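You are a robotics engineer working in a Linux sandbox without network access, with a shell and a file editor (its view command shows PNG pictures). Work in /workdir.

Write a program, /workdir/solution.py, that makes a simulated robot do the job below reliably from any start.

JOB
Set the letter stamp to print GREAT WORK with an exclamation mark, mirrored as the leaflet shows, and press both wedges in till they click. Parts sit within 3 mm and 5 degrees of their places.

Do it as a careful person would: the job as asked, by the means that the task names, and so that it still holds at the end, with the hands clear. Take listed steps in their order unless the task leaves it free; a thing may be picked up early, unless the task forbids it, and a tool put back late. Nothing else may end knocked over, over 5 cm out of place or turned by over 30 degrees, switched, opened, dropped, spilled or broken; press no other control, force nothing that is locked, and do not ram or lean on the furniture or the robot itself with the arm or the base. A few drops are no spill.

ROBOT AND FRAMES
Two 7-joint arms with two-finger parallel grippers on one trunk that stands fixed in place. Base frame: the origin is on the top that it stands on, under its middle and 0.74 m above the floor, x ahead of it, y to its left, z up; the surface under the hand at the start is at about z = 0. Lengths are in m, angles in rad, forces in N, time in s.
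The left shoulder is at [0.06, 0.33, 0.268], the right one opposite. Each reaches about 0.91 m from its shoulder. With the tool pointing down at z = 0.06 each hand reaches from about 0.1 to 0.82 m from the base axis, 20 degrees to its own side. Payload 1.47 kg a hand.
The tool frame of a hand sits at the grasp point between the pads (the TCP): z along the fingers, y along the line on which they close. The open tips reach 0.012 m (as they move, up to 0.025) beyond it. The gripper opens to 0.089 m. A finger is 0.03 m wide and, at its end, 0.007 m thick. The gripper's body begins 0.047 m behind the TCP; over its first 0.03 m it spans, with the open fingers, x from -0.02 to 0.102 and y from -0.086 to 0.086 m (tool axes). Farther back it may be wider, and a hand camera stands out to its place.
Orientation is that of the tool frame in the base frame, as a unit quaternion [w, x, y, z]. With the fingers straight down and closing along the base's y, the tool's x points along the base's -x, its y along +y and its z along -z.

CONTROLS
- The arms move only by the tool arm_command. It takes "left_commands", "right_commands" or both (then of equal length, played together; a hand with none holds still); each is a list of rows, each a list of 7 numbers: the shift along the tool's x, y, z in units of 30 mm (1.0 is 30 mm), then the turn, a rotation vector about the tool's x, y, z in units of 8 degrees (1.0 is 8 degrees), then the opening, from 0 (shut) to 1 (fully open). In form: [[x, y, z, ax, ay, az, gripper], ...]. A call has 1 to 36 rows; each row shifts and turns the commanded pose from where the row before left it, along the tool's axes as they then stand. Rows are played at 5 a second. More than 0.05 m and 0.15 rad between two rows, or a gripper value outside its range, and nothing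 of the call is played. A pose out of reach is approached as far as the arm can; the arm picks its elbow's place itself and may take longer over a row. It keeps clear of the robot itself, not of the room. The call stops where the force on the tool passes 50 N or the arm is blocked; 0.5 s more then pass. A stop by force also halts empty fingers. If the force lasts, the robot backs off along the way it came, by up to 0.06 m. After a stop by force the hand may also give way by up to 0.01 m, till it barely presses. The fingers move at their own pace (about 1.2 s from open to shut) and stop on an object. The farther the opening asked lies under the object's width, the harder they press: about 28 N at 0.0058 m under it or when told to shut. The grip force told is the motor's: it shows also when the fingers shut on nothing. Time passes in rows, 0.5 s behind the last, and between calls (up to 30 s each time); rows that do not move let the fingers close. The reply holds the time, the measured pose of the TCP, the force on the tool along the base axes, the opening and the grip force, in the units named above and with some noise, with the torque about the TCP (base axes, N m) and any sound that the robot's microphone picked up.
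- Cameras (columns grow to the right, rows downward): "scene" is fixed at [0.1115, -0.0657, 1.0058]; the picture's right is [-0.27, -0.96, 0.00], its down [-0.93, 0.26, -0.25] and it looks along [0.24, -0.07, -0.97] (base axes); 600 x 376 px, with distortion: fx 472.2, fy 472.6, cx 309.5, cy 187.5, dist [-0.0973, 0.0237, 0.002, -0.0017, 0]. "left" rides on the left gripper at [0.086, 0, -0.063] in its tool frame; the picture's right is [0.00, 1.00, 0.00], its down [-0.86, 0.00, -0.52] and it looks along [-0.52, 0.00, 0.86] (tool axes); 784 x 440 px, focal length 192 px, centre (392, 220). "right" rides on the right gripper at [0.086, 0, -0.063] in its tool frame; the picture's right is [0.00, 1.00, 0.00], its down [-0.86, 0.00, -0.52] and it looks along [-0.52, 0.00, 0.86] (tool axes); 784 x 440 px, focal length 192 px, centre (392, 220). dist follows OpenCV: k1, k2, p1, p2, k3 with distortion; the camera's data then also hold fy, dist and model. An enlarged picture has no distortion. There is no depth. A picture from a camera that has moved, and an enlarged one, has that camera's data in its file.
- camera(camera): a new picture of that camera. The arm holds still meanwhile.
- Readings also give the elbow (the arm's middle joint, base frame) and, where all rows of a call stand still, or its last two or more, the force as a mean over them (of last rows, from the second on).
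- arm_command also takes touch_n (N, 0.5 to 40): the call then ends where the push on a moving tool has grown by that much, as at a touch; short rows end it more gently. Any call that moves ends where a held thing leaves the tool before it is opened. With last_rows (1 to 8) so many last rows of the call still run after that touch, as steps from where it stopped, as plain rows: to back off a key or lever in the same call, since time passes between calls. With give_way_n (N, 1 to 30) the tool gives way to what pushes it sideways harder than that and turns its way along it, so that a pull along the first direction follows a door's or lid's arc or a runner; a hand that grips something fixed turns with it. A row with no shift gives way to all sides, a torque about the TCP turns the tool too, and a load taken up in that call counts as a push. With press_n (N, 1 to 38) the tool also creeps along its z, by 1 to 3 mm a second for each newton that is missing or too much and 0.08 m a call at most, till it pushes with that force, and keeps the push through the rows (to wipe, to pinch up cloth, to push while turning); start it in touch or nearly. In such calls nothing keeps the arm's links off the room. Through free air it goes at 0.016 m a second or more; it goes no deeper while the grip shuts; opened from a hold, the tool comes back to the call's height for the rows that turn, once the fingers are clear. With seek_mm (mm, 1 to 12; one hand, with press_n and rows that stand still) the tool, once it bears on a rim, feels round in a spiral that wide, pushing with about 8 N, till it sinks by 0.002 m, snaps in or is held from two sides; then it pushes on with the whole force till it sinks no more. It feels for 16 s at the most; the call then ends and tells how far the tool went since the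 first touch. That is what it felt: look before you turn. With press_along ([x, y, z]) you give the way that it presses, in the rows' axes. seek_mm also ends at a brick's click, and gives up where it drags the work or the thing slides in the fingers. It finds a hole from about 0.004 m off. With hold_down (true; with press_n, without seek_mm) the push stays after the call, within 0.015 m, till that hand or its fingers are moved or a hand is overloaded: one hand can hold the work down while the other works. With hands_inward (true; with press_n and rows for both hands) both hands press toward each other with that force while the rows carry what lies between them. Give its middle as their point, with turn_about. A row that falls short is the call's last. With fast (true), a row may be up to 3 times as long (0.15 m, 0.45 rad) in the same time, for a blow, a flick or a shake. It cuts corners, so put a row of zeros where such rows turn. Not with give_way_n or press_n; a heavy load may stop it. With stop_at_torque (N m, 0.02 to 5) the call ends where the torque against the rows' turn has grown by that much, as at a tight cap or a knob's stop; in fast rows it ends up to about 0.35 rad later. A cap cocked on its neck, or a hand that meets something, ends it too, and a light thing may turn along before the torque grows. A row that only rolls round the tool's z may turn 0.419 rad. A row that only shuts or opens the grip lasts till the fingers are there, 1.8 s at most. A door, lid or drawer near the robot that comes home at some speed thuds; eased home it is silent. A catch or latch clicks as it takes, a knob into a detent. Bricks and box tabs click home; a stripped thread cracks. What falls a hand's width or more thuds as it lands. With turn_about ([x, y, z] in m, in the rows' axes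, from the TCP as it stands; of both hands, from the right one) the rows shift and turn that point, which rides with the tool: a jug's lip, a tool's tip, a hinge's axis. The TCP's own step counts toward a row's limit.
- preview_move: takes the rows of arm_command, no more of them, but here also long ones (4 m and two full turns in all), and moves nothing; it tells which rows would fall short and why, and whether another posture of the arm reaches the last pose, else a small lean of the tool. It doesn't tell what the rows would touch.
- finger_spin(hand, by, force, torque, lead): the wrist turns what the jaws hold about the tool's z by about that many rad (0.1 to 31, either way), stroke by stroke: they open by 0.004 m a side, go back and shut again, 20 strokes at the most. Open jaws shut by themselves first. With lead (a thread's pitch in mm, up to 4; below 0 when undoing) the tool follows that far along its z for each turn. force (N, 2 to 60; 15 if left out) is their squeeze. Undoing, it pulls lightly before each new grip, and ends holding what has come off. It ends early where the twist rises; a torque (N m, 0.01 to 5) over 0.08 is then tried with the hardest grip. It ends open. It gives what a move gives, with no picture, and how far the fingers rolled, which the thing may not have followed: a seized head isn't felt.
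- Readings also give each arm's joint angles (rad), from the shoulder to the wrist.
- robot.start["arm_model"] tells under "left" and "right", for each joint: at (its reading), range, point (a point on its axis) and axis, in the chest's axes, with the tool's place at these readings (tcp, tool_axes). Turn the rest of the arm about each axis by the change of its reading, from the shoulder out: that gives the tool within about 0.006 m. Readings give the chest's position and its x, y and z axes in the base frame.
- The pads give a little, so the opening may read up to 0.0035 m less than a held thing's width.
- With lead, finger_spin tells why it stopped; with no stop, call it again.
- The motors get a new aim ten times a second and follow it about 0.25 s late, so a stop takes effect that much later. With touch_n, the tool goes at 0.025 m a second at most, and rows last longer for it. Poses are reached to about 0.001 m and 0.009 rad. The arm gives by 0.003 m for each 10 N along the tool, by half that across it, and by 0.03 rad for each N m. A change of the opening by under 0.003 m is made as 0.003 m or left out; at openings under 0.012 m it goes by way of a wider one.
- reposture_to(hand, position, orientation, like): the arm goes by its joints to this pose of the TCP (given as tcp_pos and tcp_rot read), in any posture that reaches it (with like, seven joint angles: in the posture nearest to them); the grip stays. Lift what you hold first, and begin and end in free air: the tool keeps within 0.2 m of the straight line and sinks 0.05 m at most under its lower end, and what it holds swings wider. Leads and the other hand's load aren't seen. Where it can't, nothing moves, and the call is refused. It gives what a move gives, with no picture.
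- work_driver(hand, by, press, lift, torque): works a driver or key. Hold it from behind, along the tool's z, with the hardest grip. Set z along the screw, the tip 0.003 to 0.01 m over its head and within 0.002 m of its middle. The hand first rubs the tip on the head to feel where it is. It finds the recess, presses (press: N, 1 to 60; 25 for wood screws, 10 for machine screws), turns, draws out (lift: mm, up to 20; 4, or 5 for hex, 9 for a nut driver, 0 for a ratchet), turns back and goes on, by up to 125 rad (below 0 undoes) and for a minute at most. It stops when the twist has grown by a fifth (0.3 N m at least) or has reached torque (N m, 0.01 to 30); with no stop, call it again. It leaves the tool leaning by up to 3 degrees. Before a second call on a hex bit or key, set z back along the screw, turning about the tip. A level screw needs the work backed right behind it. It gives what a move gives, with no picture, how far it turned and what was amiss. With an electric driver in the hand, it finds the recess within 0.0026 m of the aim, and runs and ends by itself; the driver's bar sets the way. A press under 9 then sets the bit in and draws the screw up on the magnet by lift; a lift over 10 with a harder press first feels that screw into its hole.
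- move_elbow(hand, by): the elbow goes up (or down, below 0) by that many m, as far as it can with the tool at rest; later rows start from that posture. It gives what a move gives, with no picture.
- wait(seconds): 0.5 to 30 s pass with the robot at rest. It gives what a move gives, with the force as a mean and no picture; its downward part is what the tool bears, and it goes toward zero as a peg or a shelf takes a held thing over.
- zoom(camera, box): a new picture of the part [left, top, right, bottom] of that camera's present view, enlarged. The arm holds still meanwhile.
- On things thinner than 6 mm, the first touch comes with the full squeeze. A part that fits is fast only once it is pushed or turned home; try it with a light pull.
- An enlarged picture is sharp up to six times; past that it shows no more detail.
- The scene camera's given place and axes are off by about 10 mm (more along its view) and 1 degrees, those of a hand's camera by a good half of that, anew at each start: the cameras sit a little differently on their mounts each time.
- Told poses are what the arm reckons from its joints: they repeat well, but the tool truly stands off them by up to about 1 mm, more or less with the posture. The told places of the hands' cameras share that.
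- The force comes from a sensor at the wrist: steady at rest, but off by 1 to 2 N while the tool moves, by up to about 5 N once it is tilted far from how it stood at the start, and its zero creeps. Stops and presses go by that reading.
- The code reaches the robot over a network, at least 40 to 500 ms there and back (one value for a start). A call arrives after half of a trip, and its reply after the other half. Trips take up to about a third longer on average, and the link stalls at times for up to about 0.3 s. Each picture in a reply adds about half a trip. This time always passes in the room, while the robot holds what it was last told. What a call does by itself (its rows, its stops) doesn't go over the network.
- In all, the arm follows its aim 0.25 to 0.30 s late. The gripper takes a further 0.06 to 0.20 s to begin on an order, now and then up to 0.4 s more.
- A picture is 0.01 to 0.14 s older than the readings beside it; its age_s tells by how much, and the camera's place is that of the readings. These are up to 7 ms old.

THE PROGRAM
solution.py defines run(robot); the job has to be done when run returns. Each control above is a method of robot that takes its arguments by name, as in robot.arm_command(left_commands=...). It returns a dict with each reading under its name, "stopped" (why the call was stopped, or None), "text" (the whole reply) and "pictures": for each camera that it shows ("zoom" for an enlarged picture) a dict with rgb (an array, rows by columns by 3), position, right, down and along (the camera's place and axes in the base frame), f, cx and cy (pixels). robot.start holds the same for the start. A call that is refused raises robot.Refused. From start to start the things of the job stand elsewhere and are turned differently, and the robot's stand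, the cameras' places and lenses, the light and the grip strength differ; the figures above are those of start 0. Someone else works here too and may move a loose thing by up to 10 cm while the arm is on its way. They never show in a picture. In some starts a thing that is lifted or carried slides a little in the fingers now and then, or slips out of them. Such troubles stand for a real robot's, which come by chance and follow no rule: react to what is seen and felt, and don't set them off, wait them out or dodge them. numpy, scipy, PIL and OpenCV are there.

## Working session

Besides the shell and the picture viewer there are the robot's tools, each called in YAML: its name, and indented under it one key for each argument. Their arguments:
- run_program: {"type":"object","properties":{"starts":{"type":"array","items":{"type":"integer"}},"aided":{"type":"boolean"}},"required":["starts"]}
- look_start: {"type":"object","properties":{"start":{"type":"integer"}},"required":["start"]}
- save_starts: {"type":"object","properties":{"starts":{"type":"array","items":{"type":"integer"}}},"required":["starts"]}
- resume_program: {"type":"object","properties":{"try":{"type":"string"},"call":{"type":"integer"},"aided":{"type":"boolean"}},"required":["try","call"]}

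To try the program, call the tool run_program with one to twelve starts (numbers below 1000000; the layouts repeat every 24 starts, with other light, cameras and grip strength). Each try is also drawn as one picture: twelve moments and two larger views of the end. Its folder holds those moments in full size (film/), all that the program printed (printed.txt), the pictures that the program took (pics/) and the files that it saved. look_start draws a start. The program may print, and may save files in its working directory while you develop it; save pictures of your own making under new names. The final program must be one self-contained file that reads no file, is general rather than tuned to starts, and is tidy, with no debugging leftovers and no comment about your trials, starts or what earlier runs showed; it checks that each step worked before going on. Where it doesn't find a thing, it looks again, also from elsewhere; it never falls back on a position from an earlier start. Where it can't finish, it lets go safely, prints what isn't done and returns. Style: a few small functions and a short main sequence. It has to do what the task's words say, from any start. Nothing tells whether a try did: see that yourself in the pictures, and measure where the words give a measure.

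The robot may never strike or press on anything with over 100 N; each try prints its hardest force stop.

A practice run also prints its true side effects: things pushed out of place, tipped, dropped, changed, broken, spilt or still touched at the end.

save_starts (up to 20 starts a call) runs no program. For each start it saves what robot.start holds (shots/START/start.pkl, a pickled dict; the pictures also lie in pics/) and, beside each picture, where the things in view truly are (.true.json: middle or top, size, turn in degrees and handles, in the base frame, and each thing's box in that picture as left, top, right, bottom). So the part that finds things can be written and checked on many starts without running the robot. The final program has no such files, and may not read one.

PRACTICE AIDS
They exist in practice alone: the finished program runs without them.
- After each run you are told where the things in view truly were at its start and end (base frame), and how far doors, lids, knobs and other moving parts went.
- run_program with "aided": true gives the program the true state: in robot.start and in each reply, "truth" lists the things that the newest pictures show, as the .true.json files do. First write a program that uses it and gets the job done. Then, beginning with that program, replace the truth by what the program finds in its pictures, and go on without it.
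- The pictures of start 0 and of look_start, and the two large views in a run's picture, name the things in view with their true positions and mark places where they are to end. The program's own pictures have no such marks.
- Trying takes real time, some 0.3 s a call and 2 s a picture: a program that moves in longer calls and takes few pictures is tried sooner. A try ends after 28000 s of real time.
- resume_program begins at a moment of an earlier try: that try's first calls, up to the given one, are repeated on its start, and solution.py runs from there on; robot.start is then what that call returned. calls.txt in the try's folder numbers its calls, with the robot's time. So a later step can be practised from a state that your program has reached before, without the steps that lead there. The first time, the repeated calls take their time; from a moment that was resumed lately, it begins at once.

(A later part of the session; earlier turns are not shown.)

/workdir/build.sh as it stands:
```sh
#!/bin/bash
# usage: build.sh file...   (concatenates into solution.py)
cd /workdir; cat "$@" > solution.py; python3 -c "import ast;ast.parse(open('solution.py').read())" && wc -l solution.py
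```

```bash
cd /workdir && cat src/f_plan.py src/g_bench.py src/x_debug.py; cat mk.sh lg.sh
```

```text
# ---------------------------------------------------------------------------------------- planning

HOME = np.array([320, -150, 280])
HOVER = 50                        # the height above a grip from which the hand looks, and at which it carries
PLAY = 14                         # how much wider than a part the fingers open
ROBOT = [(pose(*SHOULDER[:2], 150), np.array([1, 1, 150]), 72),           # the right arm's column
         (pose(-40, 0, 150), np.array([1, 1, 150]), 58),                  # the trunk and its bracket
         (pose(-20, 0, 200), np.array([55, 40, 130]), 8)]


def leeway(tools, balls, boxes):
    """How far the hand stays from the boxes, and all of it but the fingers from the table."""
    centres, bulky = apply(tools, balls[:, :3]), balls[:, 3] > 10
    return np.minimum(clearance(centres, balls[:, 3], boxes), (centres[..., 2] - balls[:, 3])[..., bulky].min(-1) - 4)


def ways(start, goal, rise):
    """Routes to a goal by way of the stop above it: the straight one, and two along lanes in front of the robot."""
    above = raised(goal, rise)
    level = max(start[2], above[2])
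    yield [start, (2 * start + above) / 3, (start + 2 * above) / 3, above, goal]
    for lane in (345, 400):
        yield [start, swung(start, (lane, start[1], level)), swung(above, (lane, goal[1], level)), above, goal]


def plan(arm, goals, costs, rise, balls, boxes):
    """The number of the cheapest goal that the arm reaches with room to spare, and the route; or None."""
    goals = np.array(goals).reshape(-1, 5)
    if not len(goals):
        return None
    room = leeway(tool_pose(goals), balls, boxes)
    costs = costs - np.minimum(room, 6)
    order = [k for k in np.argsort(costs) if room[k] > 0]
    order = np.array(order)[arm.chain.postures(goals[order])[1]] if order else []
    least = min(leeway(tool_pose(arm.aim), balls, boxes) - 1, 0)
    for first in range(0, min(len(order), 96), 12):
        numbers = np.repeat(order[first:first + 12], 3)
        routes = np.array([way for k in numbers[::3] for way in ways(arm.aim, goals[k], rise)])
        tools = tool_pose(steps_along(routes, 15, 6))
        able, forearms = arm.chain.follow(np.tile(arm.joints, (len(routes), 1)), tools)
        room = leeway(tools, balls, boxes)
        able &= (room.min(1) > least) & (clearance(forearms, 50, boxes[len(ROBOT):]) > 0)
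        length = np.linalg.norm(np.diff(routes[..., :3], axis=1), axis=2).sum(1)
        total = costs[numbers] + length / 200 - np.minimum(room, 25).mean(1) / 2
        for k in np.argsort(total):
            if able[k] and arm.can_follow(routes[k, 1:]):
                return numbers[k], routes[k, 1:]
    return None


def grip_stop(part, yaw, pitch, shift, level):
    """The fingertips' middle lies shift toward the camera from the part's middle, their low corner at level."""
    x, y, _ = apply(pose(*part.place, yaw), [(shift, 0, 0)])[0]
    z = level + FINGER / 2 * abs(np.sin(np.radians(pitch)))
    return stop_of(tool_pose([x, y, z, yaw, pitch]) @ pose(z=-TIPS))


def setting_grips(part):
    """Grips that can take an upright part into the frame: above the bar, and clear of its neighbour."""
    shift, level = (0, 3) if part.kind == 'bar' else ((FINGER - part.size[0]) / 2 + 1, 15.7)
    return [grip_stop(part, yaw_of(part.pose) + turn, 0, sign * shift, level)
            for turn, sign in ((0, -1), (180, 1)) if part.upright]


def landings(held):
    """The ways to stand a held part on the table: how upright it then is, and the tool's pitch and height."""
    found = []
    for down in np.r_[held.pose[:3, :3].T, -held.pose[:3, :3].T]:
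        pitch, height = np.arctan2(down[0], down[2]), (held.corners() @ down).max()
        fingers = TIPS * np.cos(pitch) + FINGER / 2 * abs(np.sin(pitch))
        if abs(down[1]) < 0.5 and -75 < np.degrees(pitch) < 42 and height > fingers + 0.5:
            found.append((round(-held.pose[:3, 2] @ down), np.degrees(pitch), height))
    return sorted(found, reverse=True)


def pad_area(held):
    """How many square mm of a held part's side lie on a finger."""
    spots = apply(held.pose, np.stack(np.meshgrid(*[np.linspace(-0.45, 0.45, 10)] * 3), -1).reshape(-1, 3) * held.size)
    side = held.size.prod() / held.size[np.abs(held.pose[1, :3]).argmax()]
    return side * ((np.abs(spots[:, 0]) < FINGER / 2) & (spots[:, 2] < TIPS)).mean()


def fetching_grips(part):
    """Grips that can take a part to a better place or stand it up: how upright, cost, stop and width."""
    level, found = part.corners()[:, 2].min() + 2, []
    axes = [axis for axis in range(3) if abs(part.pose[2, axis]) < 0.5 and part.size[axis] < 40]
    for axis, side, pitch in product(axes, (-90, 90), (0, 12, -12, 22, -22, 35, -35, -45, -68)):
        options = []
        for shift in range(-12, 13, 2):
            stop = grip_stop(part, np.degrees(np.arctan2(*part.pose[1::-1, axis])) + side, pitch, shift, level)
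            held = part.moved(inv(tool_pose(stop)))
            area = pad_area(held)
            options += [(upright, abs(pitch) / 6 + abs(shift) / 10 - min(area, 300) / 20 - 30 * upright, stop, part.size[axis])
                        for upright, _, _ in landings(held)[:1] if area > 60]
        found += sorted(options, key=itemgetter(1))[:1]
    return found


def can_go_on(arm, part, moves, boxes):
    """For each of the moves of a resting part, whether the hand could then set it, or stand it up further."""
    grips = setting_grips(part) or [stop for upright, _, stop, _ in fetching_grips(part) if upright > part.pose[2, 2] + 0.5]
    tools = (moves[:, None] @ tool_pose(grips)).reshape(-1, 4, 4)
    able = leeway(tools, hand_balls(26 + PLAY), boxes) > 4
    able &= arm.chain.postures([stop_of(tool) for tool in tools])[1]
    return able.reshape(len(moves), -1).any(1)


def load_balls(held):
    """Balls along the edges of a held part."""
    corners = held.corners()
    points = np.concatenate([held.place + share * (corners - held.place) for share in (0.35, 0.7, 1)])
    return np.c_[points, np.full(len(points), 1)]


# --------------------------------------------------------------------------------------- the bench

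OUTLOOKS = [(330, -180, 0, -28), (250, -190, 170, -22), (320, -40, 90, -25), (330, -310, -90, -25)]
FRAME_SPREAD = (1.5, 1.5, 0.3, 0.7, 0, 0)


class Bench:
    """What is known of the table: the frame and the parts set in it, the leaflet and the loose parts."""

    def __init__(self, robot):
        self.arm = Arm(robot)
        self.eye = Eye(self.arm)
        self.frame = self.leaflet = self.held = None
        self.loose, self.wanted, self.seated = [], assembly(), []

    def fixed_boxes(self):
        """The robot, the leaflet, and the end of the table where other work stands."""
        side = self.frame.place[1] + 390
        return [*ROBOT, leaflet_box(self.leaflet, 7), (pose(580, side + 400, 70), np.array([400, 400, 70]), 0)]

    def frame_boxes(self):
        return [self.frame.box(1.5), *(part.moved(self.frame.pose).box(1) for part in self.seated)]

    def boxes(self, but=None):
        return [*self.fixed_boxes(), *(part.box(1.5) for part in self.loose if part is not but), *self.frame_boxes()]

    def missing(self):
        return list((Counter(slot.kind for slot in self.wanted) - Counter(part.kind for part in self.loose)).elements())

    def go(self, stops):
        """Take the empty hand to the first of the stops that it can reach."""
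        choice = plan(self.arm, stops, 10 * np.arange(len(stops)), 0, hand_balls(self.arm.opening), self.boxes())
        return choice is not None and self.arm.move(*choice[1])

    def go_home(self):
        """Up to above the table's middle, and into the plain posture."""
        home = stop_of(tool_pose([*HOME, np.clip(swung(self.arm.aim, HOME)[3], -100, 150), 0]))
        if self.arm.aim[2] < HOME[2] - 1 and not self.go([home]):
            self.arm.move(raised(self.arm.aim, HOME[2] - self.arm.aim[2]), speed=CARRY)
        self.arm.jump(home)

    def outlooks(self, turn):
        """Wide pictures of the table from high above, one side after the other."""
        for x, y, yaw, pitch in OUTLOOKS:
            stop = self.eye.facing(np.array([x, y, 0]), yaw + turn, pitch, 400)
            if self.arm.chain.postures([stop])[1][0]:
                self.arm.jump(stop)
                yield self.eye.overlook()

    def views_around(self, target, distance, zoom):
        """Pictures of a place from each side that the hand can get to."""
        for side in (-90, 0, 90, 170):
            if self.go([self.eye.facing(target, side + turn, pitch, distance + back)
                        for back, turn, pitch in product((0, 60), (0, -25, 25), (0, -15, 12, -30))]):
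                yield self.eye.look(target, zoom)

    def find_frame(self):
        """Find the frame and the leaflet, and with the frame's edges the camera's true place on the hand."""
        chance = np.random.default_rng(0)
        for turn in (0, 30, -30):
            far = list(islice(self.outlooks(turn), 2 if turn == 0 else 4))
            self.frame, _ = find_oblong(far, 'frame', [], 7)
            self.leaflet, _ = find_leaflet(far, self.frame.pose @ pose(0, 185, -RIM / 2))
            views, results = far + list(self.views_around(self.frame.place, 200, 2)), []
            for mount in self.eye.mount @ pose(*chance.normal(size=(6, 6)) * np.c_[[5, 5, 9, 0.5, 0.5, 0.5]]):
                frame = self.frame.moved(np.eye(4))
                for view in views:
                    view.camera = view.told @ mount
                support = fit(frame, views, (10, 10, 0.5, 2, 0, 0, 7, 7, 12, 0.6, 0.6, 0.6),
                              reaches=(20, 14, 10, 6, 4, 2.5, 2.5, 2.5, 1.5, 1.5, 1, 0.7))
                results.append((support, frame, inv(views[0].told) @ views[0].camera))
            support, frame, mount = max(results, key=itemgetter(0))
            self.go_home()
            if support > 0.47:
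                self.frame, self.eye.mount = frame, mount
                return
        raise Trouble('the frame was not found')

    def on_table(self, spot):
        return spot[0] > -60 and -380 < spot[1] - self.frame.place[1] < 390 and np.hypot(*(spot - self.arm.aim[:3])[:2]) < 480

    def identify(self, spot, sought):
        """Look closely at a coloured spot and tell which part lies there; the sought block may have toppled."""
        view = self.eye.look(spot, 6)
        if sample(tints(view, 90 * view.scale(spot)), view.project(spot)[None, None])[0, 0, 0] > 0.5:
            return recognise([view], spot, ['wedge'], WEDGE_RESTS)
        return recognise([view], spot, GLYPHS, UPRIGHT) or sought in GLYPHS and recognise([view], spot, [sought], TOPPLED)

    def survey(self, turn, sought):
        """Look the table over and note the loose parts that are not known yet."""
        def new(place, room):
            return all(np.hypot(*(place - part.place)[:2]) > room for part in self.loose)

        views, known = [], len(self.loose)
        for view in self.outlooks(turn):
            views.append(view)
            for spot in coloured_spots(view, [leaflet_box(self.leaflet, 0), *self.frame_boxes()]):
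                part = set(self.missing()) - {'bar'} and self.on_table(spot) and new(spot, 20) and self.identify(spot, sought)
                if part and new(part.place, 12):
                    self.loose.append(part)
            if not self.missing():
                break
        self.leaflet, _ = find_leaflet(views, self.leaflet)
        if 'bar' in self.missing():
            bar, score = find_oblong(views, 'bar', [leaflet_box(self.leaflet, 2), self.frame.box(3)], 3)
            self.loose += [bar] * int(score > 0.04)
        for part in self.loose[known:]:
            if part.kind in GLYPHS and not part.upright:
                views = list(self.views_around(part.place, 190, 4))
                seen = views and recognise(views, part.place, [part.kind], UPRIGHT + TOPPLED)
                part.pose = (seen or part).pose

    def find(self, kind):
        """The handiest loose part of this kind; looks for it, from more and more sides, if none is known."""
        for turn in (0, 35, -35, None):
            parts = [part for part in self.loose if part.kind == kind]
            if parts:
                return max(parts, key=lambda part: part.upright - np.linalg.norm(part.place - self.frame.place) / 1000)
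            if turn is not None:
                self.loose = self.loose if turn == 0 else []
                self.go_home()
                self.survey(turn, kind)
        raise Trouble(f'no {kind} was found')


# ---- development only
import pickle as _pk, time as _tm, traceback as _tb, sys as _sys
_LOG = open('log.txt', 'w'); _N = [0]; _T = [0.0]; _B = []; _TRUTH = {}
np.set_printoptions(precision=2, suppress=True, linewidth=220)
def _log(*a):
    print(f'[{_N[0]} t{_T[0]:.0f}]', *a, file=_LOG, flush=True)
def _six(T):
    return np.r_[T[:3, 3], Rotation.from_matrix(T[:3, :3]).as_euler('ZYX', degrees=True)]
class _Spy:
    def __init__(s, r): s.r, s.start, s.Refused = r, r.start, r.Refused
    def __getattr__(s, name):
        def call(**k):
            _N[0] += 1
            try: rep = getattr(s.r, name)(**k)
            except Exception as e:
                _log('REFUSED', name, e); raise
            if 'right_tcp_pos' in rep:
                _T[0] = rep['t']
                o = {a: b for a, b in k.items() if not a.endswith('commands') and a not in ('position', 'orientation', 'like')}
                snd = [l for l in rep['text'].split('\n') if any(w in l.lower() for w in ('click', 'sound', 'thud', 'heard', 'seek', 'felt', 'short'))]
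                _log('  ', name[:4], len(k.get('right_commands', [])), o or '', stop_of(read_tool(rep)), 'w%.1f' % (1000 * rep['right_width']), 'F', np.array(rep['right_contact_force']), 'M', np.array(rep['right_moment']), rep['stopped'] or '', *snd)
            elif name == 'preview_move' and 'fall short' in rep['text']: _log('  preview', rep['text'][:300].replace('\n', ' '))
            if rep.get('truth'): _TRUTH['now'] = rep['truth']
            if 'heard' in rep['text'] and 'text' not in _TRUTH: _TRUTH['text'] = 1; _log('TEXT', repr(rep['text'][-300:]), list(rep))
            return rep
        return call
def _near_truth(thing):
    ts = [t for t in _TRUTH.get('now', []) if (t['name'] == 'letter frame') == (thing.kind == 'frame')]
    if not ts: return ''
    t = min(ts, key=lambda t: np.linalg.norm(1000 * np.array(t['centre']) - thing.place))
    return f"TRUE {t['name']} {1000 * np.array(t['centre'])} yaw {t['yaw']} tilt {t.get('tilt')}"
def _draw(view, things, tag, hidden=()):
    im = np.clip(view.image * 200 / np.percentile(view.image, 97), 0, 255).astype(np.uint8)
    m = view.clear_of(hidden); im[m < .5] = (im[m < .5] * 0.8 + np.array([0, 0, 35])).astype(np.uint8)
    for t in things:
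        for q in view.project(apply(t.pose, edge_points(t, view)[0])): cv2.circle(im, (int(round(q[0])), int(round(q[1]))), 1, (0, 255, 0), -1)
    cv2.imwrite(f'o{_N[0]:04d}_{tag}.jpg', im[:, :, ::-1], [1, 85])
def _wrap(name, after):
    f = globals()[name]
    def g(*a, **k):
        t0 = _tm.process_time(); r = f(*a, **k); after(r, _tm.process_time() - t0, *a, **k); return r
    globals()[name] = g
def _bf(r, dt, thing, starts, views, spread, hidden=(), *a):
    _log('best_fit', thing.kind, len(starts), _six(r[0].pose), 'moved', _six(inv(starts[0]) @ r[0].pose), 'q%.2f' % r[1], _near_truth(r[0]))
    if _B and thing.kind == 'frame': _log('  told-aim', _six(inv(tool_pose(_B[0].arm.aim)) @ views[0].tool))
    _draw(views[0], [r[0]], 'fit' + thing.kind.replace('!', 'X'), hidden)
def _rc(r, dt, views, near, *a, **k):
    view = views[0]
    _log('recognise', near, r and (r.kind, _six(r.pose)), _near_truth(r) if r else '')
    _draw(view, [r] if r else [], 'rec')
_wrap('best_fit', _bf); _wrap('recognise', _rc)
import warnings; warnings.simplefilter('ignore')
_wrap('plan', lambda r, dt, arm, goals, *a, **k: _log('plan', len(goals), '%.1fs' % dt, None if r is None else r[1][-1], '' if r is None else r[1][0][:2]))
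_wrap('find_oblong', lambda r, dt, *a, **k: _log('oblong', r[0].kind, _six(r[0].pose), '%.3f' % r[1]))
_wrap('find_leaflet', lambda r, dt, *a, **k: _log('leaflet', _six(r[0]), '%.2f' % r[1]))
def _enter(name):
    f = globals()[name]
    def g(bench, *a, **k):
        _B[:] = [bench]
        _log('>>', name, *[x.kind for x in a if isinstance(x, Thing)])
        if name == 'install':
            _pk.dump(dict(mount=bench.eye.mount, frame=bench.frame.pose, leaflet=bench.leaflet, loose=[(p.kind, p.pose) for p in bench.loose], done=len(bench.seated), n=_N[0]), open(f'state{len(bench.seated):02d}.pkl', 'wb'))
            if not bench.seated: _log('mount', _six(bench.eye.mount), 'frame', _six(bench.frame.pose))
        try: return f(bench, *a, **k)
        except Trouble as e:
            _log('TROUBLE in', name, e); raise
    globals()[name] = g
for _n in ('install', 'pick', 'fetch', 'put_down', 'set_in_frame', 'press_wedge', 'is_in_place'): _enter(_n)
_run = run
def run(robot):
    t0 = _tm.time()
    try: _run(_Spy(robot))
    except Exception:
        _log(_tb.format_exc()); print(_tb.format_exc()[-600:])
    print('calls', _N[0], 't', _T[0], 'real', round(_tm.time() - t0))
#!/bin/bash
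cd /workdir; ./build.sh src/[a-h]_*.py "$@"
#!/bin/bash
# usage: lg.sh run start fromcall tocall
awk -v a=$3 -v b=$4 '{n=substr($1,2)+0} n>=a && n<=b' runs/$1_start$2/log.txt | sed 's/stopped in row/STOP/; s/(right hand): //; s/the force on the tool changed by as much as was asked.*/touch/; s/  */ /g; s/\[ /[/g; s/np.float32//g; s/array//g' | cut -c1-${5:-210}
```

run_program:
  starts: [2,3,4,5,6,7,8,9,10,11]
  aided: true

```text
start 2: the program ran to its end; ended at 655 s after 478 calls; force stops 0; side effects: none; picture: runs/012_start2/film.png
truly, at the start (base frame, m): line bar middle [0.416, 0.081, 0.007], turned 57.0 degrees; letter g block middle [0.272, -0.377, 0.014], turned -154.0 degrees; letter r block middle [0.241, -0.198, 0.014], turned 31.0 degrees; letter e block middle [0.337, -0.324, 0.014], turned -48.0 degrees; letter a block middle [0.235, -0.309, 0.014], turned 140.0 degrees; letter t block middle [0.285, 0.067, 0.014], turned -72.0 degrees; letter w block middle [0.21, 0.09, 0.014], turned -66.0 degrees; letter o block middle [0.2, 0.15, 0.014], turned -49.0 degrees; letter r block middle [0.12, -0.22, 0.014], turned 141.0 degrees; letter k block middle [0.234, -0.057, 0.014], turned -113.0 degrees; exclamation mark block middle [0.284, -0.259, 0.014], turned -88.0 degrees; locking wedge middle [0.244, -0.147, 0.007], turned -66.0 degrees; locking wedge middle [0.15, -0.123, 0.007], turned 10.0 degrees; letter frame middle [0.335, -0.11, 0.012], turned -90.0 degrees; letter stamp leaflet middle [0.609, -0.11, 0.133], turned -90.0 degrees; wooden grip middle [0.445, 0.305, 0.048], turned -90.0 degrees
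truly, at the end (base frame, m): line bar middle [0.335, -0.11, 0.019], turned -90.0 degrees; letter g block middle [0.356, -0.16, 0.026], turned -91.0 degrees; letter r block middle [0.356, -0.137, 0.026], turned -90.0 degrees; letter e block middle [0.356, -0.116, 0.026], turned -90.0 degrees; letter a block middle [0.356, -0.095, 0.026], turned -90.0 degrees; letter t block middle [0.356, -0.072, 0.026], turned -90.0 degrees; letter w block middle [0.314, -0.157, 0.026], turned -90.0 degrees; letter o block middle [0.314, -0.132, 0.026], turned 90.0 degrees; letter r block middle [0.314, -0.11, 0.026], turned -90.0 degrees; letter k block middle [0.314, -0.088, 0.026], turned -90.0 degrees; exclamation mark block middle [0.314, -0.07, 0.026], turned -90.0 degrees; locking wedge middle [0.356, -0.054, 0.024], turned 90.0 degrees; locking wedge middle [0.314, -0.054, 0.024], turned 90.0 degrees; letter frame middle [0.335, -0.11, 0.012], turned -90.0 degrees; letter stamp leaflet middle [0.609, -0.11, 0.133], turned -90.0 degrees; roller frame middle [0.34, 0.53, 0.068], turned -90.0 degrees
Trying again: the wedge lies otherwise than expected.
calls 478 t 655.4 real 1999

start 3: the program ran to its end; ended at 627 s after 437 calls; force stops 0; side effects: none; picture: runs/012_start3/film.png
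truly, at the start (base frame, m): line bar middle [0.361, 0.147, 0.007], turned 173.0 degrees; letter g block middle [0.41, 0.074, 0.014], turned 63.0 degrees; letter r block middle [0.097, 0.081, 0.014], turned -28.0 degrees; letter e block middle [0.167, -0.2, 0.014], turned -122.0 degrees; letter a block middle [0.387, -0.033, 0.014], turned -67.0 degrees; letter t block middle [0.254, 0.221, 0.014], turned 22.0 degrees; letter w block middle [0.309, -0.259, 0.014], turned 121.0 degrees; letter o block middle [0.366, -0.182, 0.014], turned -56.0 degrees; letter r block middle [0.171, -0.093, 0.014], turned 73.0 degrees; letter k block middle [0.24, -0.28, 0.014], turned -35.0 degrees; exclamation mark block middle [0.199, -0.142, 0.014], turned 36.0 degrees; locking wedge middle [0.168, 0.03, 0.007], turned -150.0 degrees; locking wedge middle [0.273, -0.395, 0.007], turned 39.0 degrees; letter stamp leaflet middle [0.57, -0.052, 0.133], turned -91.0 degrees; letter frame middle [0.285, -0.06, 0.012], turned -90.0 degrees
truly, at the end (base frame, m): line bar middle [0.285, -0.06, 0.019], turned -90.0 degrees; letter g block middle [0.306, -0.109, 0.026], turned -90.0 degrees; letter r block middle [0.264, -0.06, 0.026], turned -91.0 degrees; letter e block middle [0.306, -0.067, 0.026], turned -90.0 degrees; letter a block middle [0.306, -0.045, 0.026], turned -90.0 degrees; letter t block middle [0.306, -0.022, 0.026], turned -91.0 degrees; letter w block middle [0.264, -0.109, 0.026], turned -90.0 degrees; letter o block middle [0.264, -0.083, 0.026], turned -92.0 degrees; letter r block middle [0.306, -0.087, 0.026], turned -90.0 degrees; letter k block middle [0.264, -0.038, 0.026], turned -90.0 degrees; exclamation mark block middle [0.264, -0.019, 0.026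], turned -90.0 degrees; locking wedge middle [0.306, -0.004, 0.024], turned 90.0 degrees; locking wedge middle [0.264, -0.004, 0.024], turned 90.0 degrees; letter frame middle [0.285, -0.06, 0.012], turned -90.0 degrees; letter stamp leaflet middle [0.57, -0.052, 0.133], turned -91.0 degrees; roller frame middle [0.29, 0.58, 0.068], turned -90.0 degrees
Trying again: the bar lies otherwise than expected.
calls 437 t 626.9 real 1916

start 4: the program ran to its end; ended at 774 s after 533 calls; force stops 0; side effects: none; picture: runs/012_start4/film.png
truly, at the start (base frame, m): line bar middle [0.214, -0.291, 0.007], turned 56.0 degrees; letter g block middle [0.547, -0.405, 0.014], turned -107.0 degrees; letter r block middle [0.405, 0.153, 0.014], turned -102.0 degrees; letter e block middle [0.266, -0.383, 0.014], turned 68.0 degrees; letter a block middle [0.358, 0.042, 0.014], turned 140.0 degrees; letter t block middle [0.355, 0.101, 0.014], turned -109.0 degrees; letter w block middle [0.259, -0.078, 0.014], turned 63.0 degrees; letter o block middle [0.233, -0.002, 0.014], turned 77.0 degrees; letter r block middle [0.2, -0.064, 0.014], turned 96.0 degrees; letter k block middle [0.244, -0.437, 0.014], turned -16.0 degrees; exclamation mark block middle [0.233, 0.092, 0.014], turned 91.0 degrees; locking wedge middle [0.275, 0.118, 0.007], turned 16.0 degrees; locking wedge middle [0.378, -0.382, 0.007], turned -40.0 degrees; letter frame middle [0.335, -0.11, 0.012], turned -90.0 degrees; letter stamp leaflet middle [0.603, -0.154, 0.133], turned -91.0 degrees
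truly, at the end (base frame, m): line bar middle [0.335, -0.11, 0.019], turned 90.0 degrees; letter g block middle [0.356, -0.16, 0.026], turned -90.0 degrees; letter r block middle [0.315, -0.11, 0.026], turned -90.0 degrees; letter e block middle [0.356, -0.117, 0.026], turned -90.0 degrees; letter a block middle [0.356, -0.095, 0.026], turned -90.0 degrees; letter t block middle [0.356, -0.072, 0.026], turned -90.0 degrees; letter w block middle [0.315, -0.158, 0.026], turned -90.0 degrees; letter o block middle [0.314, -0.132, 0.026], turned 90.0 degrees; letter r block middle [0.356, -0.138, 0.026], turned -90.0 degrees; letter k block middle [0.315, -0.088, 0.026], turned -90.0 degrees; exclamation mark block middle [0.314, -0.069, 0.026], turned -90.0 degrees; locking wedge middle [0.275, 0.118, 0.007], turned 16.0 degrees; locking wedge middle [0.356, -0.055, 0.024], turned 90.0 degrees; letter frame middle [0.335, -0.11, 0.012], turned -90.0 degrees; letter stamp leaflet middle [0.603, -0.154, 0.133], turned -91.0 degrees; roller frame middle [0.34, 0.53, 0.068], turned -90.0 degrees
Trying again: the wedge is not where it was.
Trying again: the wedge is not where it was.
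Trying again: the wedge is not where it was.
Trying again: the wedge is not where it was.
Trying again: the wedge is not where it was.
Trying again: the wedge is not where it was.
Trying again: the wedge is not where it was.
Trying again: the wedge is not where it was.
Trying again: the wedge is not where it was.
Trying again: the wedge is not where it was.
Trying again: the wedge is not where it was.
Trying again: the wedge is not where it was.
Trying again: the wedge is not where it was.
Stopped: the wedge could not be set.
calls 533 t 774.0 real 2138

start 5: the program ran to its end; ended at 1009 s after 565 calls; force stops 0; side effects: none; picture: runs/012_start5/film.png
truly, at the start (base frame, m): line bar middle [0.339, -0.008, 0.007], turned -19.0 degrees; letter g block middle [0.451, -0.476, 0.014], turned 1.0 degrees; letter r block middle [0.569, -0.087, 0.014], turned -152.0 degrees; letter a block middle [0.138, -0.113, 0.014], turned -173.0 degrees; letter t block middle [0.142, -0.199, 0.014], turned 34.0 degrees; letter w block middle [0.363, -0.562, 0.014], turned 100.0 degrees; letter o block middle [0.468, -0.207, 0.014], turned 139.0 degrees; letter r block middle [0.533, -0.621, 0.014], turned 127.0 degrees; letter k block middle [0.259, -0.424, 0.014], turned 55.0 degrees; exclamation mark block middle [0.374, -0.168, 0.014], turned 28.0 degrees; locking wedge middle [0.233, -0.199, 0.007], turned 40.0 degrees; locking wedge middle [0.457, -0.333, 0.007], turned 99.0 degrees; wooden grip middle [0.445, 0.105, 0.048], turned -90.0 degrees; yellow ink roller middle [0.37, 0.105, 0.01], turned -90.0 degrees; red ink roller middle [0.29, 0.105, 0.01], turned -90.0 degrees; green ink roller middle [0.4, 0.17, 0.01], turned -90.0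 degrees
truly, at the end (base frame, m): line bar middle [0.335, -0.31, 0.019], turned -90.0 degrees; letter g block middle [0.356, -0.361, 0.026], turned -90.0 degrees; letter r block middle [0.355, -0.338, 0.026], turned -90.0 degrees; letter e block middle [0.356, -0.316, 0.026], turned -91.0 degrees; letter a block middle [0.356, -0.295, 0.026], turned -90.0 degrees; letter t block middle [0.356, -0.272, 0.026], turned -90.0 degrees; letter w block middle [0.314, -0.358, 0.026], turned -90.0 degrees; letter o block middle [0.314, -0.333, 0.026], turned 90.0 degrees; letter r block middle [0.314, -0.31, 0.026], turned -90.0 degrees; letter k block middle [0.315, -0.287, 0.026], turned -90.0 degrees; exclamation mark block middle [0.314, -0.269, 0.026], turned -90.0 degrees; locking wedge middle [0.315, -0.254, 0.024], turned 90.0 degrees; locking wedge middle [0.356, -0.254, 0.024], turned 90.0 degrees; letter frame middle [0.335, -0.31, 0.012], turned -90.0 degrees; wooden grip middle [0.445, 0.105, 0.048], turned -90.0 degrees; red ink roller middle [0.29, 0.105, 0.01], turned -90.0 degrees
Trying again: the G slipped out.
Trying again: the G slipped out.
Trying again: the T slipped out.
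calls 565 t 1008.6 real 2587

start 6: the program ran to its end; ended at 665 s after 430 calls; force stops 0; side effects: none; picture: runs/012_start6/film.png
truly, at the start (base frame, m): line bar middle [0.44, 0.074, 0.007], turned -154.0 degrees; letter g block middle [0.183, -0.3, 0.014], turned 32.0 degrees; letter r block middle [0.241, -0.135, 0.014], turned 148.0 degrees; letter e block middle [0.395, -0.358, 0.014], turned 37.0 degrees; letter a block middle [0.472, -0.089, 0.014], turned 53.0 degrees; letter t block middle [0.329, -0.053, 0.014], turned -78.0 degrees; letter w block middle [0.124, -0.215, 0.014], turned -13.0 degrees; letter o block middle [0.372, -0.003, 0.014], turned -68.0 degrees; letter r block middle [0.268, -0.007, 0.014], turned -151.0 degrees; letter k block middle [0.258, -0.455, 0.014], turned -150.0 degrees; exclamation mark block middle [0.184, -0.107, 0.014], turned 35.0 degrees; locking wedge middle [0.429, -0.282, 0.007], turned -72.0 degrees; locking wedge middle [0.259, -0.363, 0.007], turned 38.0 degrees; letter stamp leaflet middle [0.62, -0.206, 0.133], turned -90.0 degrees; wooden grip middle [0.445, 0.205, 0.048], turned -90.0 degrees; letter frame middle [0.335, -0.21, 0.012], turned -90.0 degrees
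truly, at the end (base frame, m): line bar middle [0.335, -0.209, 0.019], turned -90.0 degrees; letter g block middle [0.356, -0.26, 0.026], turned -90.0 degrees; letter r block middle [0.356, -0.238, 0.026], turned -90.0 degrees; letter e block middle [0.356, -0.218, 0.026], turned -90.0 degrees; letter a block middle [0.356, -0.196, 0.026], turned -90.0 degrees; letter t block middle [0.356, -0.172, 0.026], turned -90.0 degrees; letter w block middle [0.315, -0.257, 0.026], turned -90.0 degrees; letter o block middle [0.314, -0.232, 0.026], turned -90.0 degrees; letter r block middle [0.314, -0.21, 0.026], turned -90.0 degrees; letter k block middle [0.315, -0.188, 0.026], turned -90.0 degrees; exclamation mark block middle [0.314, -0.169, 0.026], turned -90.0 degrees; locking wedge middle [0.355, -0.155, 0.024], turned 90.0 degrees; locking wedge middle [0.314, -0.155, 0.024], turned -90.0 degrees; letter frame middle [0.335, -0.21, 0.012], turned -90.0 degrees; letter stamp leaflet middle [0.62, -0.206, 0.133], turned -90.0 degrees; wooden grip middle [0.445, 0.205, 0.048], turned -90.0 degrees
Trying again: the wedge is not where it was.
calls 430 t 664.8 real 1978

start 7: the program ran to its end; ended at 780 s after 516 calls; force stops 0; side effects: none; picture: runs/012_start7/film.png
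truly, at the start (base frame, m): line bar middle [0.315, 0.131, 0.007], turned 146.0 degrees; letter g block middle [0.132, 0.049, 0.014], turned 53.0 degrees; letter r block middle [0.382, -0.053, 0.014], turned -138.0 degrees; letter e block middle [0.541, -0.305, 0.014], turned 29.0 degrees; letter a block middle [0.129, 0.099, 0.014], turned 5.0 degrees; letter t block middle [0.199, -0.057, 0.014], turned -144.0 degrees; letter w block middle [0.224, -0.315, 0.014], turned 32.0 degrees; letter o block middle [0.37, 0.017, 0.014], turned 110.0 degrees; letter r block middle [0.043, -0.181, 0.014], turned 27.0 degrees; letter k block middle [0.17, -0.224, 0.014], turned 127.0 degrees; exclamation mark block middle [0.413, -0.109, 0.014], turned -149.0 degrees; locking wedge middle [0.131, -0.139, 0.007], turned -98.0 degrees; locking wedge middle [0.387, -0.237, 0.007], turned 117.0 degrees; letter stamp leaflet middle [0.56, -0.038, 0.133], turned -90.0 degrees; letter frame middle [0.285, -0.06, 0.012], turned -90.0 degrees
truly, at the end (base frame, m): line bar middle [0.285, -0.06, 0.019], turned -90.0 degrees; letter g block middle [0.306, -0.111, 0.026], turned -90.0 degrees; letter r block middle [0.305, -0.088, 0.026], turned -90.0 degrees; letter e block middle [0.306, -0.068, 0.026], turned -90.0 degrees; letter a block middle [0.305, -0.044, 0.026], turned -90.0 degrees; letter t block middle [0.306, -0.021, 0.026], turned -90.0 degrees; letter w block middle [0.398, -0.3, 0.014], turned -159.0 degrees; letter o block middle [0.37, 0.017, 0.014], turned 110.0 degrees; letter r block middle [0.043, -0.181, 0.014], turned 27.0 degrees; letter k block middle [0.17, -0.224, 0.014], turned 127.0 degrees; exclamation mark block middle [0.413, -0.109, 0.014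], turned -149.0 degrees; locking wedge middle [0.131, -0.139, 0.007], turned -98.0 degrees; locking wedge middle [0.387, -0.237, 0.007], turned 117.0 degrees; letter frame middle [0.285, -0.06, 0.012], turned -90.0 degrees; letter stamp leaflet middle [0.56, -0.038, 0.133], turned -90.0 degrees; roller frame middle [0.29, 0.58, 0.068], turned -90.0 degrees
Trying again: the W slipped out.
Trying again: the fingers did not close on the W.
Trying again: the fingers did not close on the W.
Trying again: the fingers did not close on the W.
Trying again: the fingers did not close on the W.
Trying again: the fingers did not close on the W.
Trying again: the fingers did not close on the W.
Trying again: the fingers did not close on the W.
Trying again: the fingers did not close on the W.
Trying again: the fingers did not close on the W.
Trying again: the fingers did not close on the W.
Trying again: the fingers did not close on the W.
Stopped: the W could not be set.
calls 516 t 780.1 real 2068

start 8: the program ran to its end; ended at 720 s after 476 calls; force stops 0; side effects: none; picture: runs/012_start8/film.png
truly, at the start (base frame, m): line bar middle [0.195, -0.244, 0.007], turned 104.0 degrees; letter g block middle [0.359, -0.293, 0.014], turned 74.0 degrees; letter r block middle [0.189, 0.047, 0.014], turned -77.0 degrees; letter e block middle [0.366, -0.222, 0.014], turned 47.0 degrees; letter a block middle [0.297, -0.367, 0.014], turned -96.0 degrees; letter t block middle [0.259, 0.084, 0.014], turned 85.0 degrees; letter w block middle [0.422, -0.016, 0.014], turned -49.0 degrees; letter o block middle [0.184, -0.079, 0.014], turned -57.0 degrees; letter r block middle [0.13, -0.227, 0.014], turned 22.0 degrees; letter k block middle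 [0.29, -0.28, 0.014], turned -77.0 degrees; exclamation mark block middle [0.28, 0.225, 0.014], turned 127.0 degrees; locking wedge middle [0.368, -0.115, 0.007], turned 50.0 degrees; locking wedge middle [0.276, -0.207, 0.007], turned -143.0 degrees; letter stamp leaflet middle [0.563, -0.064, 0.133], turned -90.0 degrees; letter frame middle [0.285, -0.06, 0.012], turned -90.0 degrees
truly, at the end (base frame, m): line bar middle [0.285, -0.06, 0.019], turned -90.0 degrees; letter g block middle [0.306, -0.11, 0.026], turned -90.0 degrees; letter r block middle [0.306, -0.087, 0.026], turned -90.0 degrees; letter e block middle [0.306, -0.067, 0.026], turned -89.0 degrees; letter a block middle [0.306, -0.045, 0.026], turned -90.0 degrees; letter t block middle [0.306, -0.022, 0.026], turned -90.0 degrees; letter w block middle [0.264, -0.109, 0.026], turned -90.0 degrees; letter o block middle [0.264, -0.083, 0.026], turned -90.0 degrees; letter r block middle [0.265, -0.061, 0.026], turned -90.0 degrees; letter k block middle [0.264, -0.04, 0.026], turned -90.0 degrees; exclamation mark block middle [0.264, -0.021, 0.026], turned -90.0 degrees; locking wedge middle [0.306, -0.004, 0.024], turned 91.0 degrees; locking wedge middle [0.264, -0.004, 0.024], turned 90.0 degrees; letter frame middle [0.285, -0.06, 0.012], turned -90.0 degrees; letter stamp leaflet middle [0.563, -0.064, 0.133], turned -90.0 degrees; roller frame middle [0.29, 0.58, 0.068], turned -90.0 degrees
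Trying again: the R slipped out.
Trying again: the R lies otherwise than expected.
calls 476 t 720.2 real 2115

start 9: the program ran to its end; ended at 745 s after 441 calls; force stops 0; side effects: none; picture: runs/012_start9/film.png
truly, at the start (base frame, m): line bar middle [0.133, -0.098, 0.007], turned 20.0 degrees; letter g block middle [0.268, -0.278, 0.014], turned 88.0 degrees; letter r block middle [0.424, 0.019, 0.014], turned -69.0 degrees; letter e block middle [0.34, -0.29, 0.014], turned 19.0 degrees; letter a block middle [0.452, -0.288, 0.014], turned -96.0 degrees; letter t block middle [0.367, 0.08, 0.014], turned -68.0 degrees; letter w block middle [0.386, -0.383, 0.014], turned 10.0 degrees; letter o block middle [0.103, 0.104, 0.014], turned -56.0 degrees; letter r block middle [0.253, -0.185, 0.014], turned -30.0 degrees; letter k block middle [0.169, -0.236, 0.014], turned 143.0 degrees; exclamation mark block middle [0.459, 0.179, 0.014], turned 2.0 degrees; locking wedge middle [0.232, -0.009, 0.007], turned 154.0 degrees; locking wedge middle [0.471, -0.352, 0.007], turned 155.0 degrees; letter stamp leaflet middle [0.617, -0.079, 0.133], turned -88.0 degrees; letter frame middle [0.335, -0.11, 0.012], turned -90.0 degrees; wooden grip middle [0.445, 0.305, 0.048], turned -90.0 degrees
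truly, at the end (base frame, m): line bar middle [0.335, -0.109, 0.019], turned -90.0 degrees; letter g block middle [0.355, -0.159, 0.026], turned -90.0 degrees; letter r block middle [0.314, -0.11, 0.026], turned -90.0 degrees; letter e block middle [0.356, -0.116, 0.026], turned -90.0 degrees; letter a block middle [0.356, -0.095, 0.026], turned -90.0 degrees; letter t block middle [0.356, -0.072, 0.026], turned -90.0 degrees; letter w block middle [0.314, -0.158, 0.026], turned -91.0 degrees; letter o block middle [0.314, -0.133, 0.026], turned 89.0 degrees; letter r block middle [0.355, -0.136, 0.026], turned -90.0 degrees; letter k block middle [0.314, -0.087, 0.026], turned -90.0 degrees; exclamation mark block middle [0.314, -0.069, 0.026], turned -90.0 degrees; locking wedge middle [0.314, -0.054, 0.024], turned -90.0 degrees; locking wedge middle [0.355, -0.054, 0.024], turned 90.0 degrees; letter frame middle [0.335, -0.11, 0.012], turned -90.0 degrees; letter stamp leaflet middle [0.617, -0.079, 0.133], turned -88.0 degrees; roller frame middle [0.34, 0.53, 0.068], turned -90.0 degrees
Trying again: the G is not where it was.
Trying again: the wedge is not where it was.
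calls 441 t 744.8 real 2087

start 10: the program ran to its end; ended at 515 s after 345 calls; force stops 0; side effects: type is still touched; picture: runs/012_start10/film.png
truly, at the start (base frame, m): line bar middle [0.414, 0.182, 0.007], turned 95.0 degrees; letter g block middle [0.503, -0.367, 0.014], turned -160.0 degrees; letter r block middle [0.116, -0.049, 0.014], turned 34.0 degrees; letter e block middle [0.345, -0.201, 0.014], turned 63.0 degrees; letter a block middle [0.18, -0.16, 0.014], turned 20.0 degrees; letter t block middle [0.361, 0.21, 0.014], turned 4.0 degrees; letter w block middle [0.143, -0.207, 0.014], turned 166.0 degrees; letter o block middle [0.173, 0.145, 0.014], turned 56.0 degrees; letter r block middle [0.24, -0.207, 0.014], turned -174.0 degrees; letter k block middle [0.297, -0.353, 0.014], turned -178.0 degrees; exclamation mark block middle [0.184, -0.102, 0.014], turned -174.0 degrees; locking wedge middle [0.257, 0.088, 0.007], turned -95.0 degrees; locking wedge middle [0.432, 0.035, 0.007], turned -167.0 degrees; letter stamp leaflet middle [0.567, -0.078, 0.133], turned -89.0 degrees; letter frame middle [0.285, -0.06, 0.012], turned -90.0 degrees; wooden grip middle [0.395, 0.355, 0.048], turned -90.0 degrees
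truly, at the end (base frame, m): line bar middle [0.285, -0.06, 0.019], turned 90.0 degrees; letter g block middle [0.306, -0.111, 0.026], turned -90.0 degrees; letter r block middle [0.305, -0.088, 0.026], turned -90.0 degrees; letter e block middle [0.305, -0.067, 0.026], turned -90.0 degrees; letter a block middle [0.306, -0.045, 0.026], turned -90.0 degrees; letter t block middle [0.306, -0.022, 0.026], turned -91.0 degrees; letter w block middle [0.264, -0.108, 0.026], turned -90.0 degrees; letter o block middle [0.319, -0.151, 0.265], turned -40.0 degrees; letter r block middle [0.391, -0.117, 0.014], turned 165.0 degrees; letter k block middle [0.297, -0.353, 0.014], turned -178.0 degrees; exclamation mark block middle [0.184, -0.102, 0.014], turned -174.0 degrees; locking wedge middle [0.257, 0.088, 0.007], turned -95.0 degrees; locking wedge middle [0.432, 0.035, 0.007], turned -167.0 degrees; letter frame middle [0.285, -0.06, 0.012], turned -90.0 degrees; letter stamp leaflet middle [0.567, -0.078, 0.133], turned -89.0 degrees; roller frame middle [0.29, 0.58, 0.068], turned -90.0 degrees
Trying again: the bar slipped out.
Trying again: the R slipped out.
Trying again: the O is not where it was.
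Trying again: the O slipped out.
Trying again: the O could not be taken to a free place.
Stopped: the O could not be taken to a free place.
calls 345 t 514.7 real 1526

start 11: the program ran to its end; ended at 619 s after 448 calls; force stops 0; side effects: none; picture: runs/012_start11/film.png
truly, at the start (base frame, m): line bar middle [0.451, -0.213, 0.007], turned -93.0 degrees; letter g block middle [0.202, -0.448, 0.014], turned -138.0 degrees; letter r block middle [0.427, -0.438, 0.014], turned 154.0 degrees; letter e block middle [0.17, -0.193, 0.014], turned -97.0 degrees; letter a block middle [0.312, -0.079, 0.014], turned 99.0 degrees; letter t block middle [0.249, -0.144, 0.014], turned -86.0 degrees; letter w block middle [0.334, -0.558, 0.014], turned 165.0 degrees; letter o block middle [0.36, -0.071, 0.014], turned 76.0 degrees; letter r block middle [0.261, -0.442, 0.014], turned 82.0 degrees; letter k block middle [0.244, -0.197, 0.014], turned 34.0 degrees; exclamation mark block middle [0.295, -0.486, 0.014], turned -101.0 degrees; locking wedge middle [0.423, -0.039, 0.007], turned -99.0 degrees; locking wedge middle [0.318, -0.441, 0.007], turned 123.0 degrees; letter stamp leaflet middle [0.599, -0.162, 0.133], turned -91.0 degrees; wooden grip middle [0.445, 0.155, 0.048], turned -90.0 degrees; yellow ink roller middle [0.37, 0.155, 0.01], turned -90.0 degrees
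truly, at the end (base frame, m): line bar middle [0.335, -0.26, 0.019], turned -90.0 degrees; letter g block middle [0.356, -0.309, 0.026], turned -90.0 degrees; letter r block middle [0.314, -0.261, 0.026], turned -90.0 degrees; letter e block middle [0.356, -0.266, 0.026], turned -91.0 degrees; letter a block middle [0.356, -0.245, 0.026], turned -91.0 degrees; letter t block middle [0.356, -0.222, 0.026], turned -91.0 degrees; letter w block middle [0.314, -0.308, 0.026], turned -90.0 degrees; letter o block middle [0.314, -0.283, 0.026], turned 90.0 degrees; letter r block middle [0.356, -0.286, 0.026], turned -90.0 degrees; letter k block middle [0.314, -0.239, 0.026], turned -90.0 degrees; exclamation mark block middle [0.315, -0.221, 0.026], turned -90.0 degrees; locking wedge middle [0.315, -0.204, 0.024], turned 90.0 degrees; locking wedge middle [0.356, -0.204, 0.024], turned 89.0 degrees; letter frame middle [0.335, -0.26, 0.012], turned -90.0 degrees; letter stamp leaflet middle [0.599, -0.162, 0.133], turned -91.0 degrees; wooden grip middle [0.445, 0.155, 0.048], turned -90.0 degrees
Trying again: the G is not where it was.
calls 448 t 619.2 real 1939
```

```bash
cd /workdir; grep -n "TROUBLE\|>> install" runs/012_start4/log.txt | cut -c1-150 | tail -32
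```

```text
329:[276 t376] >> install R
355:[297 t401] >> install K
403:[335 t452] >> install !
431:[358 t485] >> install wedge
442:[365 t498] TROUBLE in pick the wedge is not where it was
443:[365 t498] TROUBLE in fetch the wedge is not where it was
499:[410 t560] >> install wedge
513:[420 t575] TROUBLE in pick the wedge is not where it was
514:[420 t575] TROUBLE in fetch the wedge is not where it was
528:[430 t592] TROUBLE in pick the wedge is not where it was
529:[430 t592] TROUBLE in fetch the wedge is not where it was
543:[440 t609] TROUBLE in pick the wedge is not where it was
544:[440 t609] TROUBLE in fetch the wedge is not where it was
558:[450 t627] TROUBLE in pick the wedge is not where it was
559:[450 t627] TROUBLE in fetch the wedge is not where it was
573:[460 t645] TROUBLE in pick the wedge is not where it was
574:[460 t645] TROUBLE in fetch the wedge is not where it was
588:[470 t663] TROUBLE in pick the wedge is not where it was
589:[470 t663] TROUBLE in fetch the wedge is not where it was
603:[480 t681] TROUBLE in pick the wedge is not where it was
604:[480 t681] TROUBLE in fetch the wedge is not where it was
618:[490 t699] TROUBLE in pick the wedge is not where it was
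619:[490 t699] TROUBLE in fetch the wedge is not where it was
633:[500 t717] TROUBLE in pick the wedge is not where it was
634:[500 t717] TROUBLE in fetch the wedge is not where it was
648:[510 t735] TROUBLE in pick the wedge is not where it was
649:[510 t735] TROUBLE in fetch the wedge is not where it was
663:[520 t752] TROUBLE in pick the wedge is not where it was
664:[520 t752] TROUBLE in fetch the wedge is not where it was
678:[530 t770] TROUBLE in pick the wedge is not where it was
679:[530 t770] TROUBLE in fetch the wedge is not where it was
680:[530 t770] TROUBLE in install the wedge could not be set
```

```bash
cd /workdir && for s in 5 7 8 10; do echo == $s; grep "TROUBLE\|heard" runs/012_start$s/log.txt | cut -c1-220 | head -16; done
```

```text
== 5
[74 t145] TROUBLE in set_in_frame the G slipped out
[91 t177] TROUBLE in set_in_frame the G slipped out
[251 t458] TROUBLE in set_in_frame the T slipped out
[500 t897]    arm_ 3  [ 356.   -243.     59.7   -90.16   -0.24] w0.0 F [-9.4 -1.  24.2] M [-0.2   0.33 -0.09]  heard: snap
[500 t897] TEXT "_joint angles: [0.375, -0.19, -0.093, 2.812, -0.045, 0.524, 1.894]\nright_elbow: [0.0578, -0.3361, 0.5661]\nright joints allow a turn about the tool's z of: [1.222, -5.76]\nchest position: [-0.0002, 0.00
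[561 t1002]    arm_ 3  [ 314.5  -243.4    59.6   -90.16    0.  ] w0.0 F [-6.9 -3.8 22.4] M [-0.21  0.19 -0.07]  heard: snap
== 7
[194 t295] TROUBLE in put_down the W slipped out
[194 t295] TROUBLE in fetch the W slipped out
[223 t337] TROUBLE in pick the fingers did not close on the W
[223 t337] TROUBLE in fetch the fingers did not close on the W
[252 t380] TROUBLE in pick the fingers did not close on the W
[252 t380] TROUBLE in fetch the fingers did not close on the W
[281 t422] TROUBLE in pick the fingers did not close on the W
[281 t422] TROUBLE in fetch the fingers did not close on the W
[310 t468] TROUBLE in pick the fingers did not close on the W
[310 t468] TROUBLE in fetch the fingers did not close on the W
[339 t512] TROUBLE in pick the fingers did not close on the W
[339 t512] TROUBLE in fetch the fingers did not close on the W
[368 t557] TROUBLE in pick the fingers did not close on the W
[368 t557] TROUBLE in fetch the fingers did not close on the W
[397 t602] TROUBLE in pick the fingers did not close on the W
[397 t602] TROUBLE in fetch the fingers did not close on the W
== 8
[273 t420] TROUBLE in pick the R slipped out
[314 t486] TROUBLE in pick the R lies otherwise than expected
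[428 t647]    arm_ 2  [306.6    7.1   59.8  -90.16  -0.57] w0.0 F [-7.4 -8.7 27.7] M [-0.58  0.35 -0.09]  heard: snap
[428 t647] TEXT "21.8\nright_joint angles: [0.707, 0.14, 0.23, 2.426, -0.065, 0.59, 2.564]\nright_elbow: [0.1221, -0.2622, 0.551]\nright joints allow a turn about the tool's z of: [0.524, -6.283]\nchest position: [-0.000
[472 t715]    arm_ 3  [265.5    6.9   60.   -90.    -0.49] w0.0 F [-4.2 -5.6 20.7] M [-0.34  0.2  -0.03]  heard: snap
== 10
[54 t94] TROUBLE in pick the bar slipped out
[133 t210] TROUBLE in pick the R slipped out
[288 t428] TROUBLE in pick the O is not where it was
[309 t458] TROUBLE in set_in_frame the O slipped out
[341 t509] TROUBLE in put_down the O could not be taken to a free place
[341 t509] TROUBLE in fetch the O could not be taken to a free place
[342 t509] TROUBLE in put_down the O could not be taken to a free place
[342 t509] TROUBLE in install the O could not be taken to a free place
```

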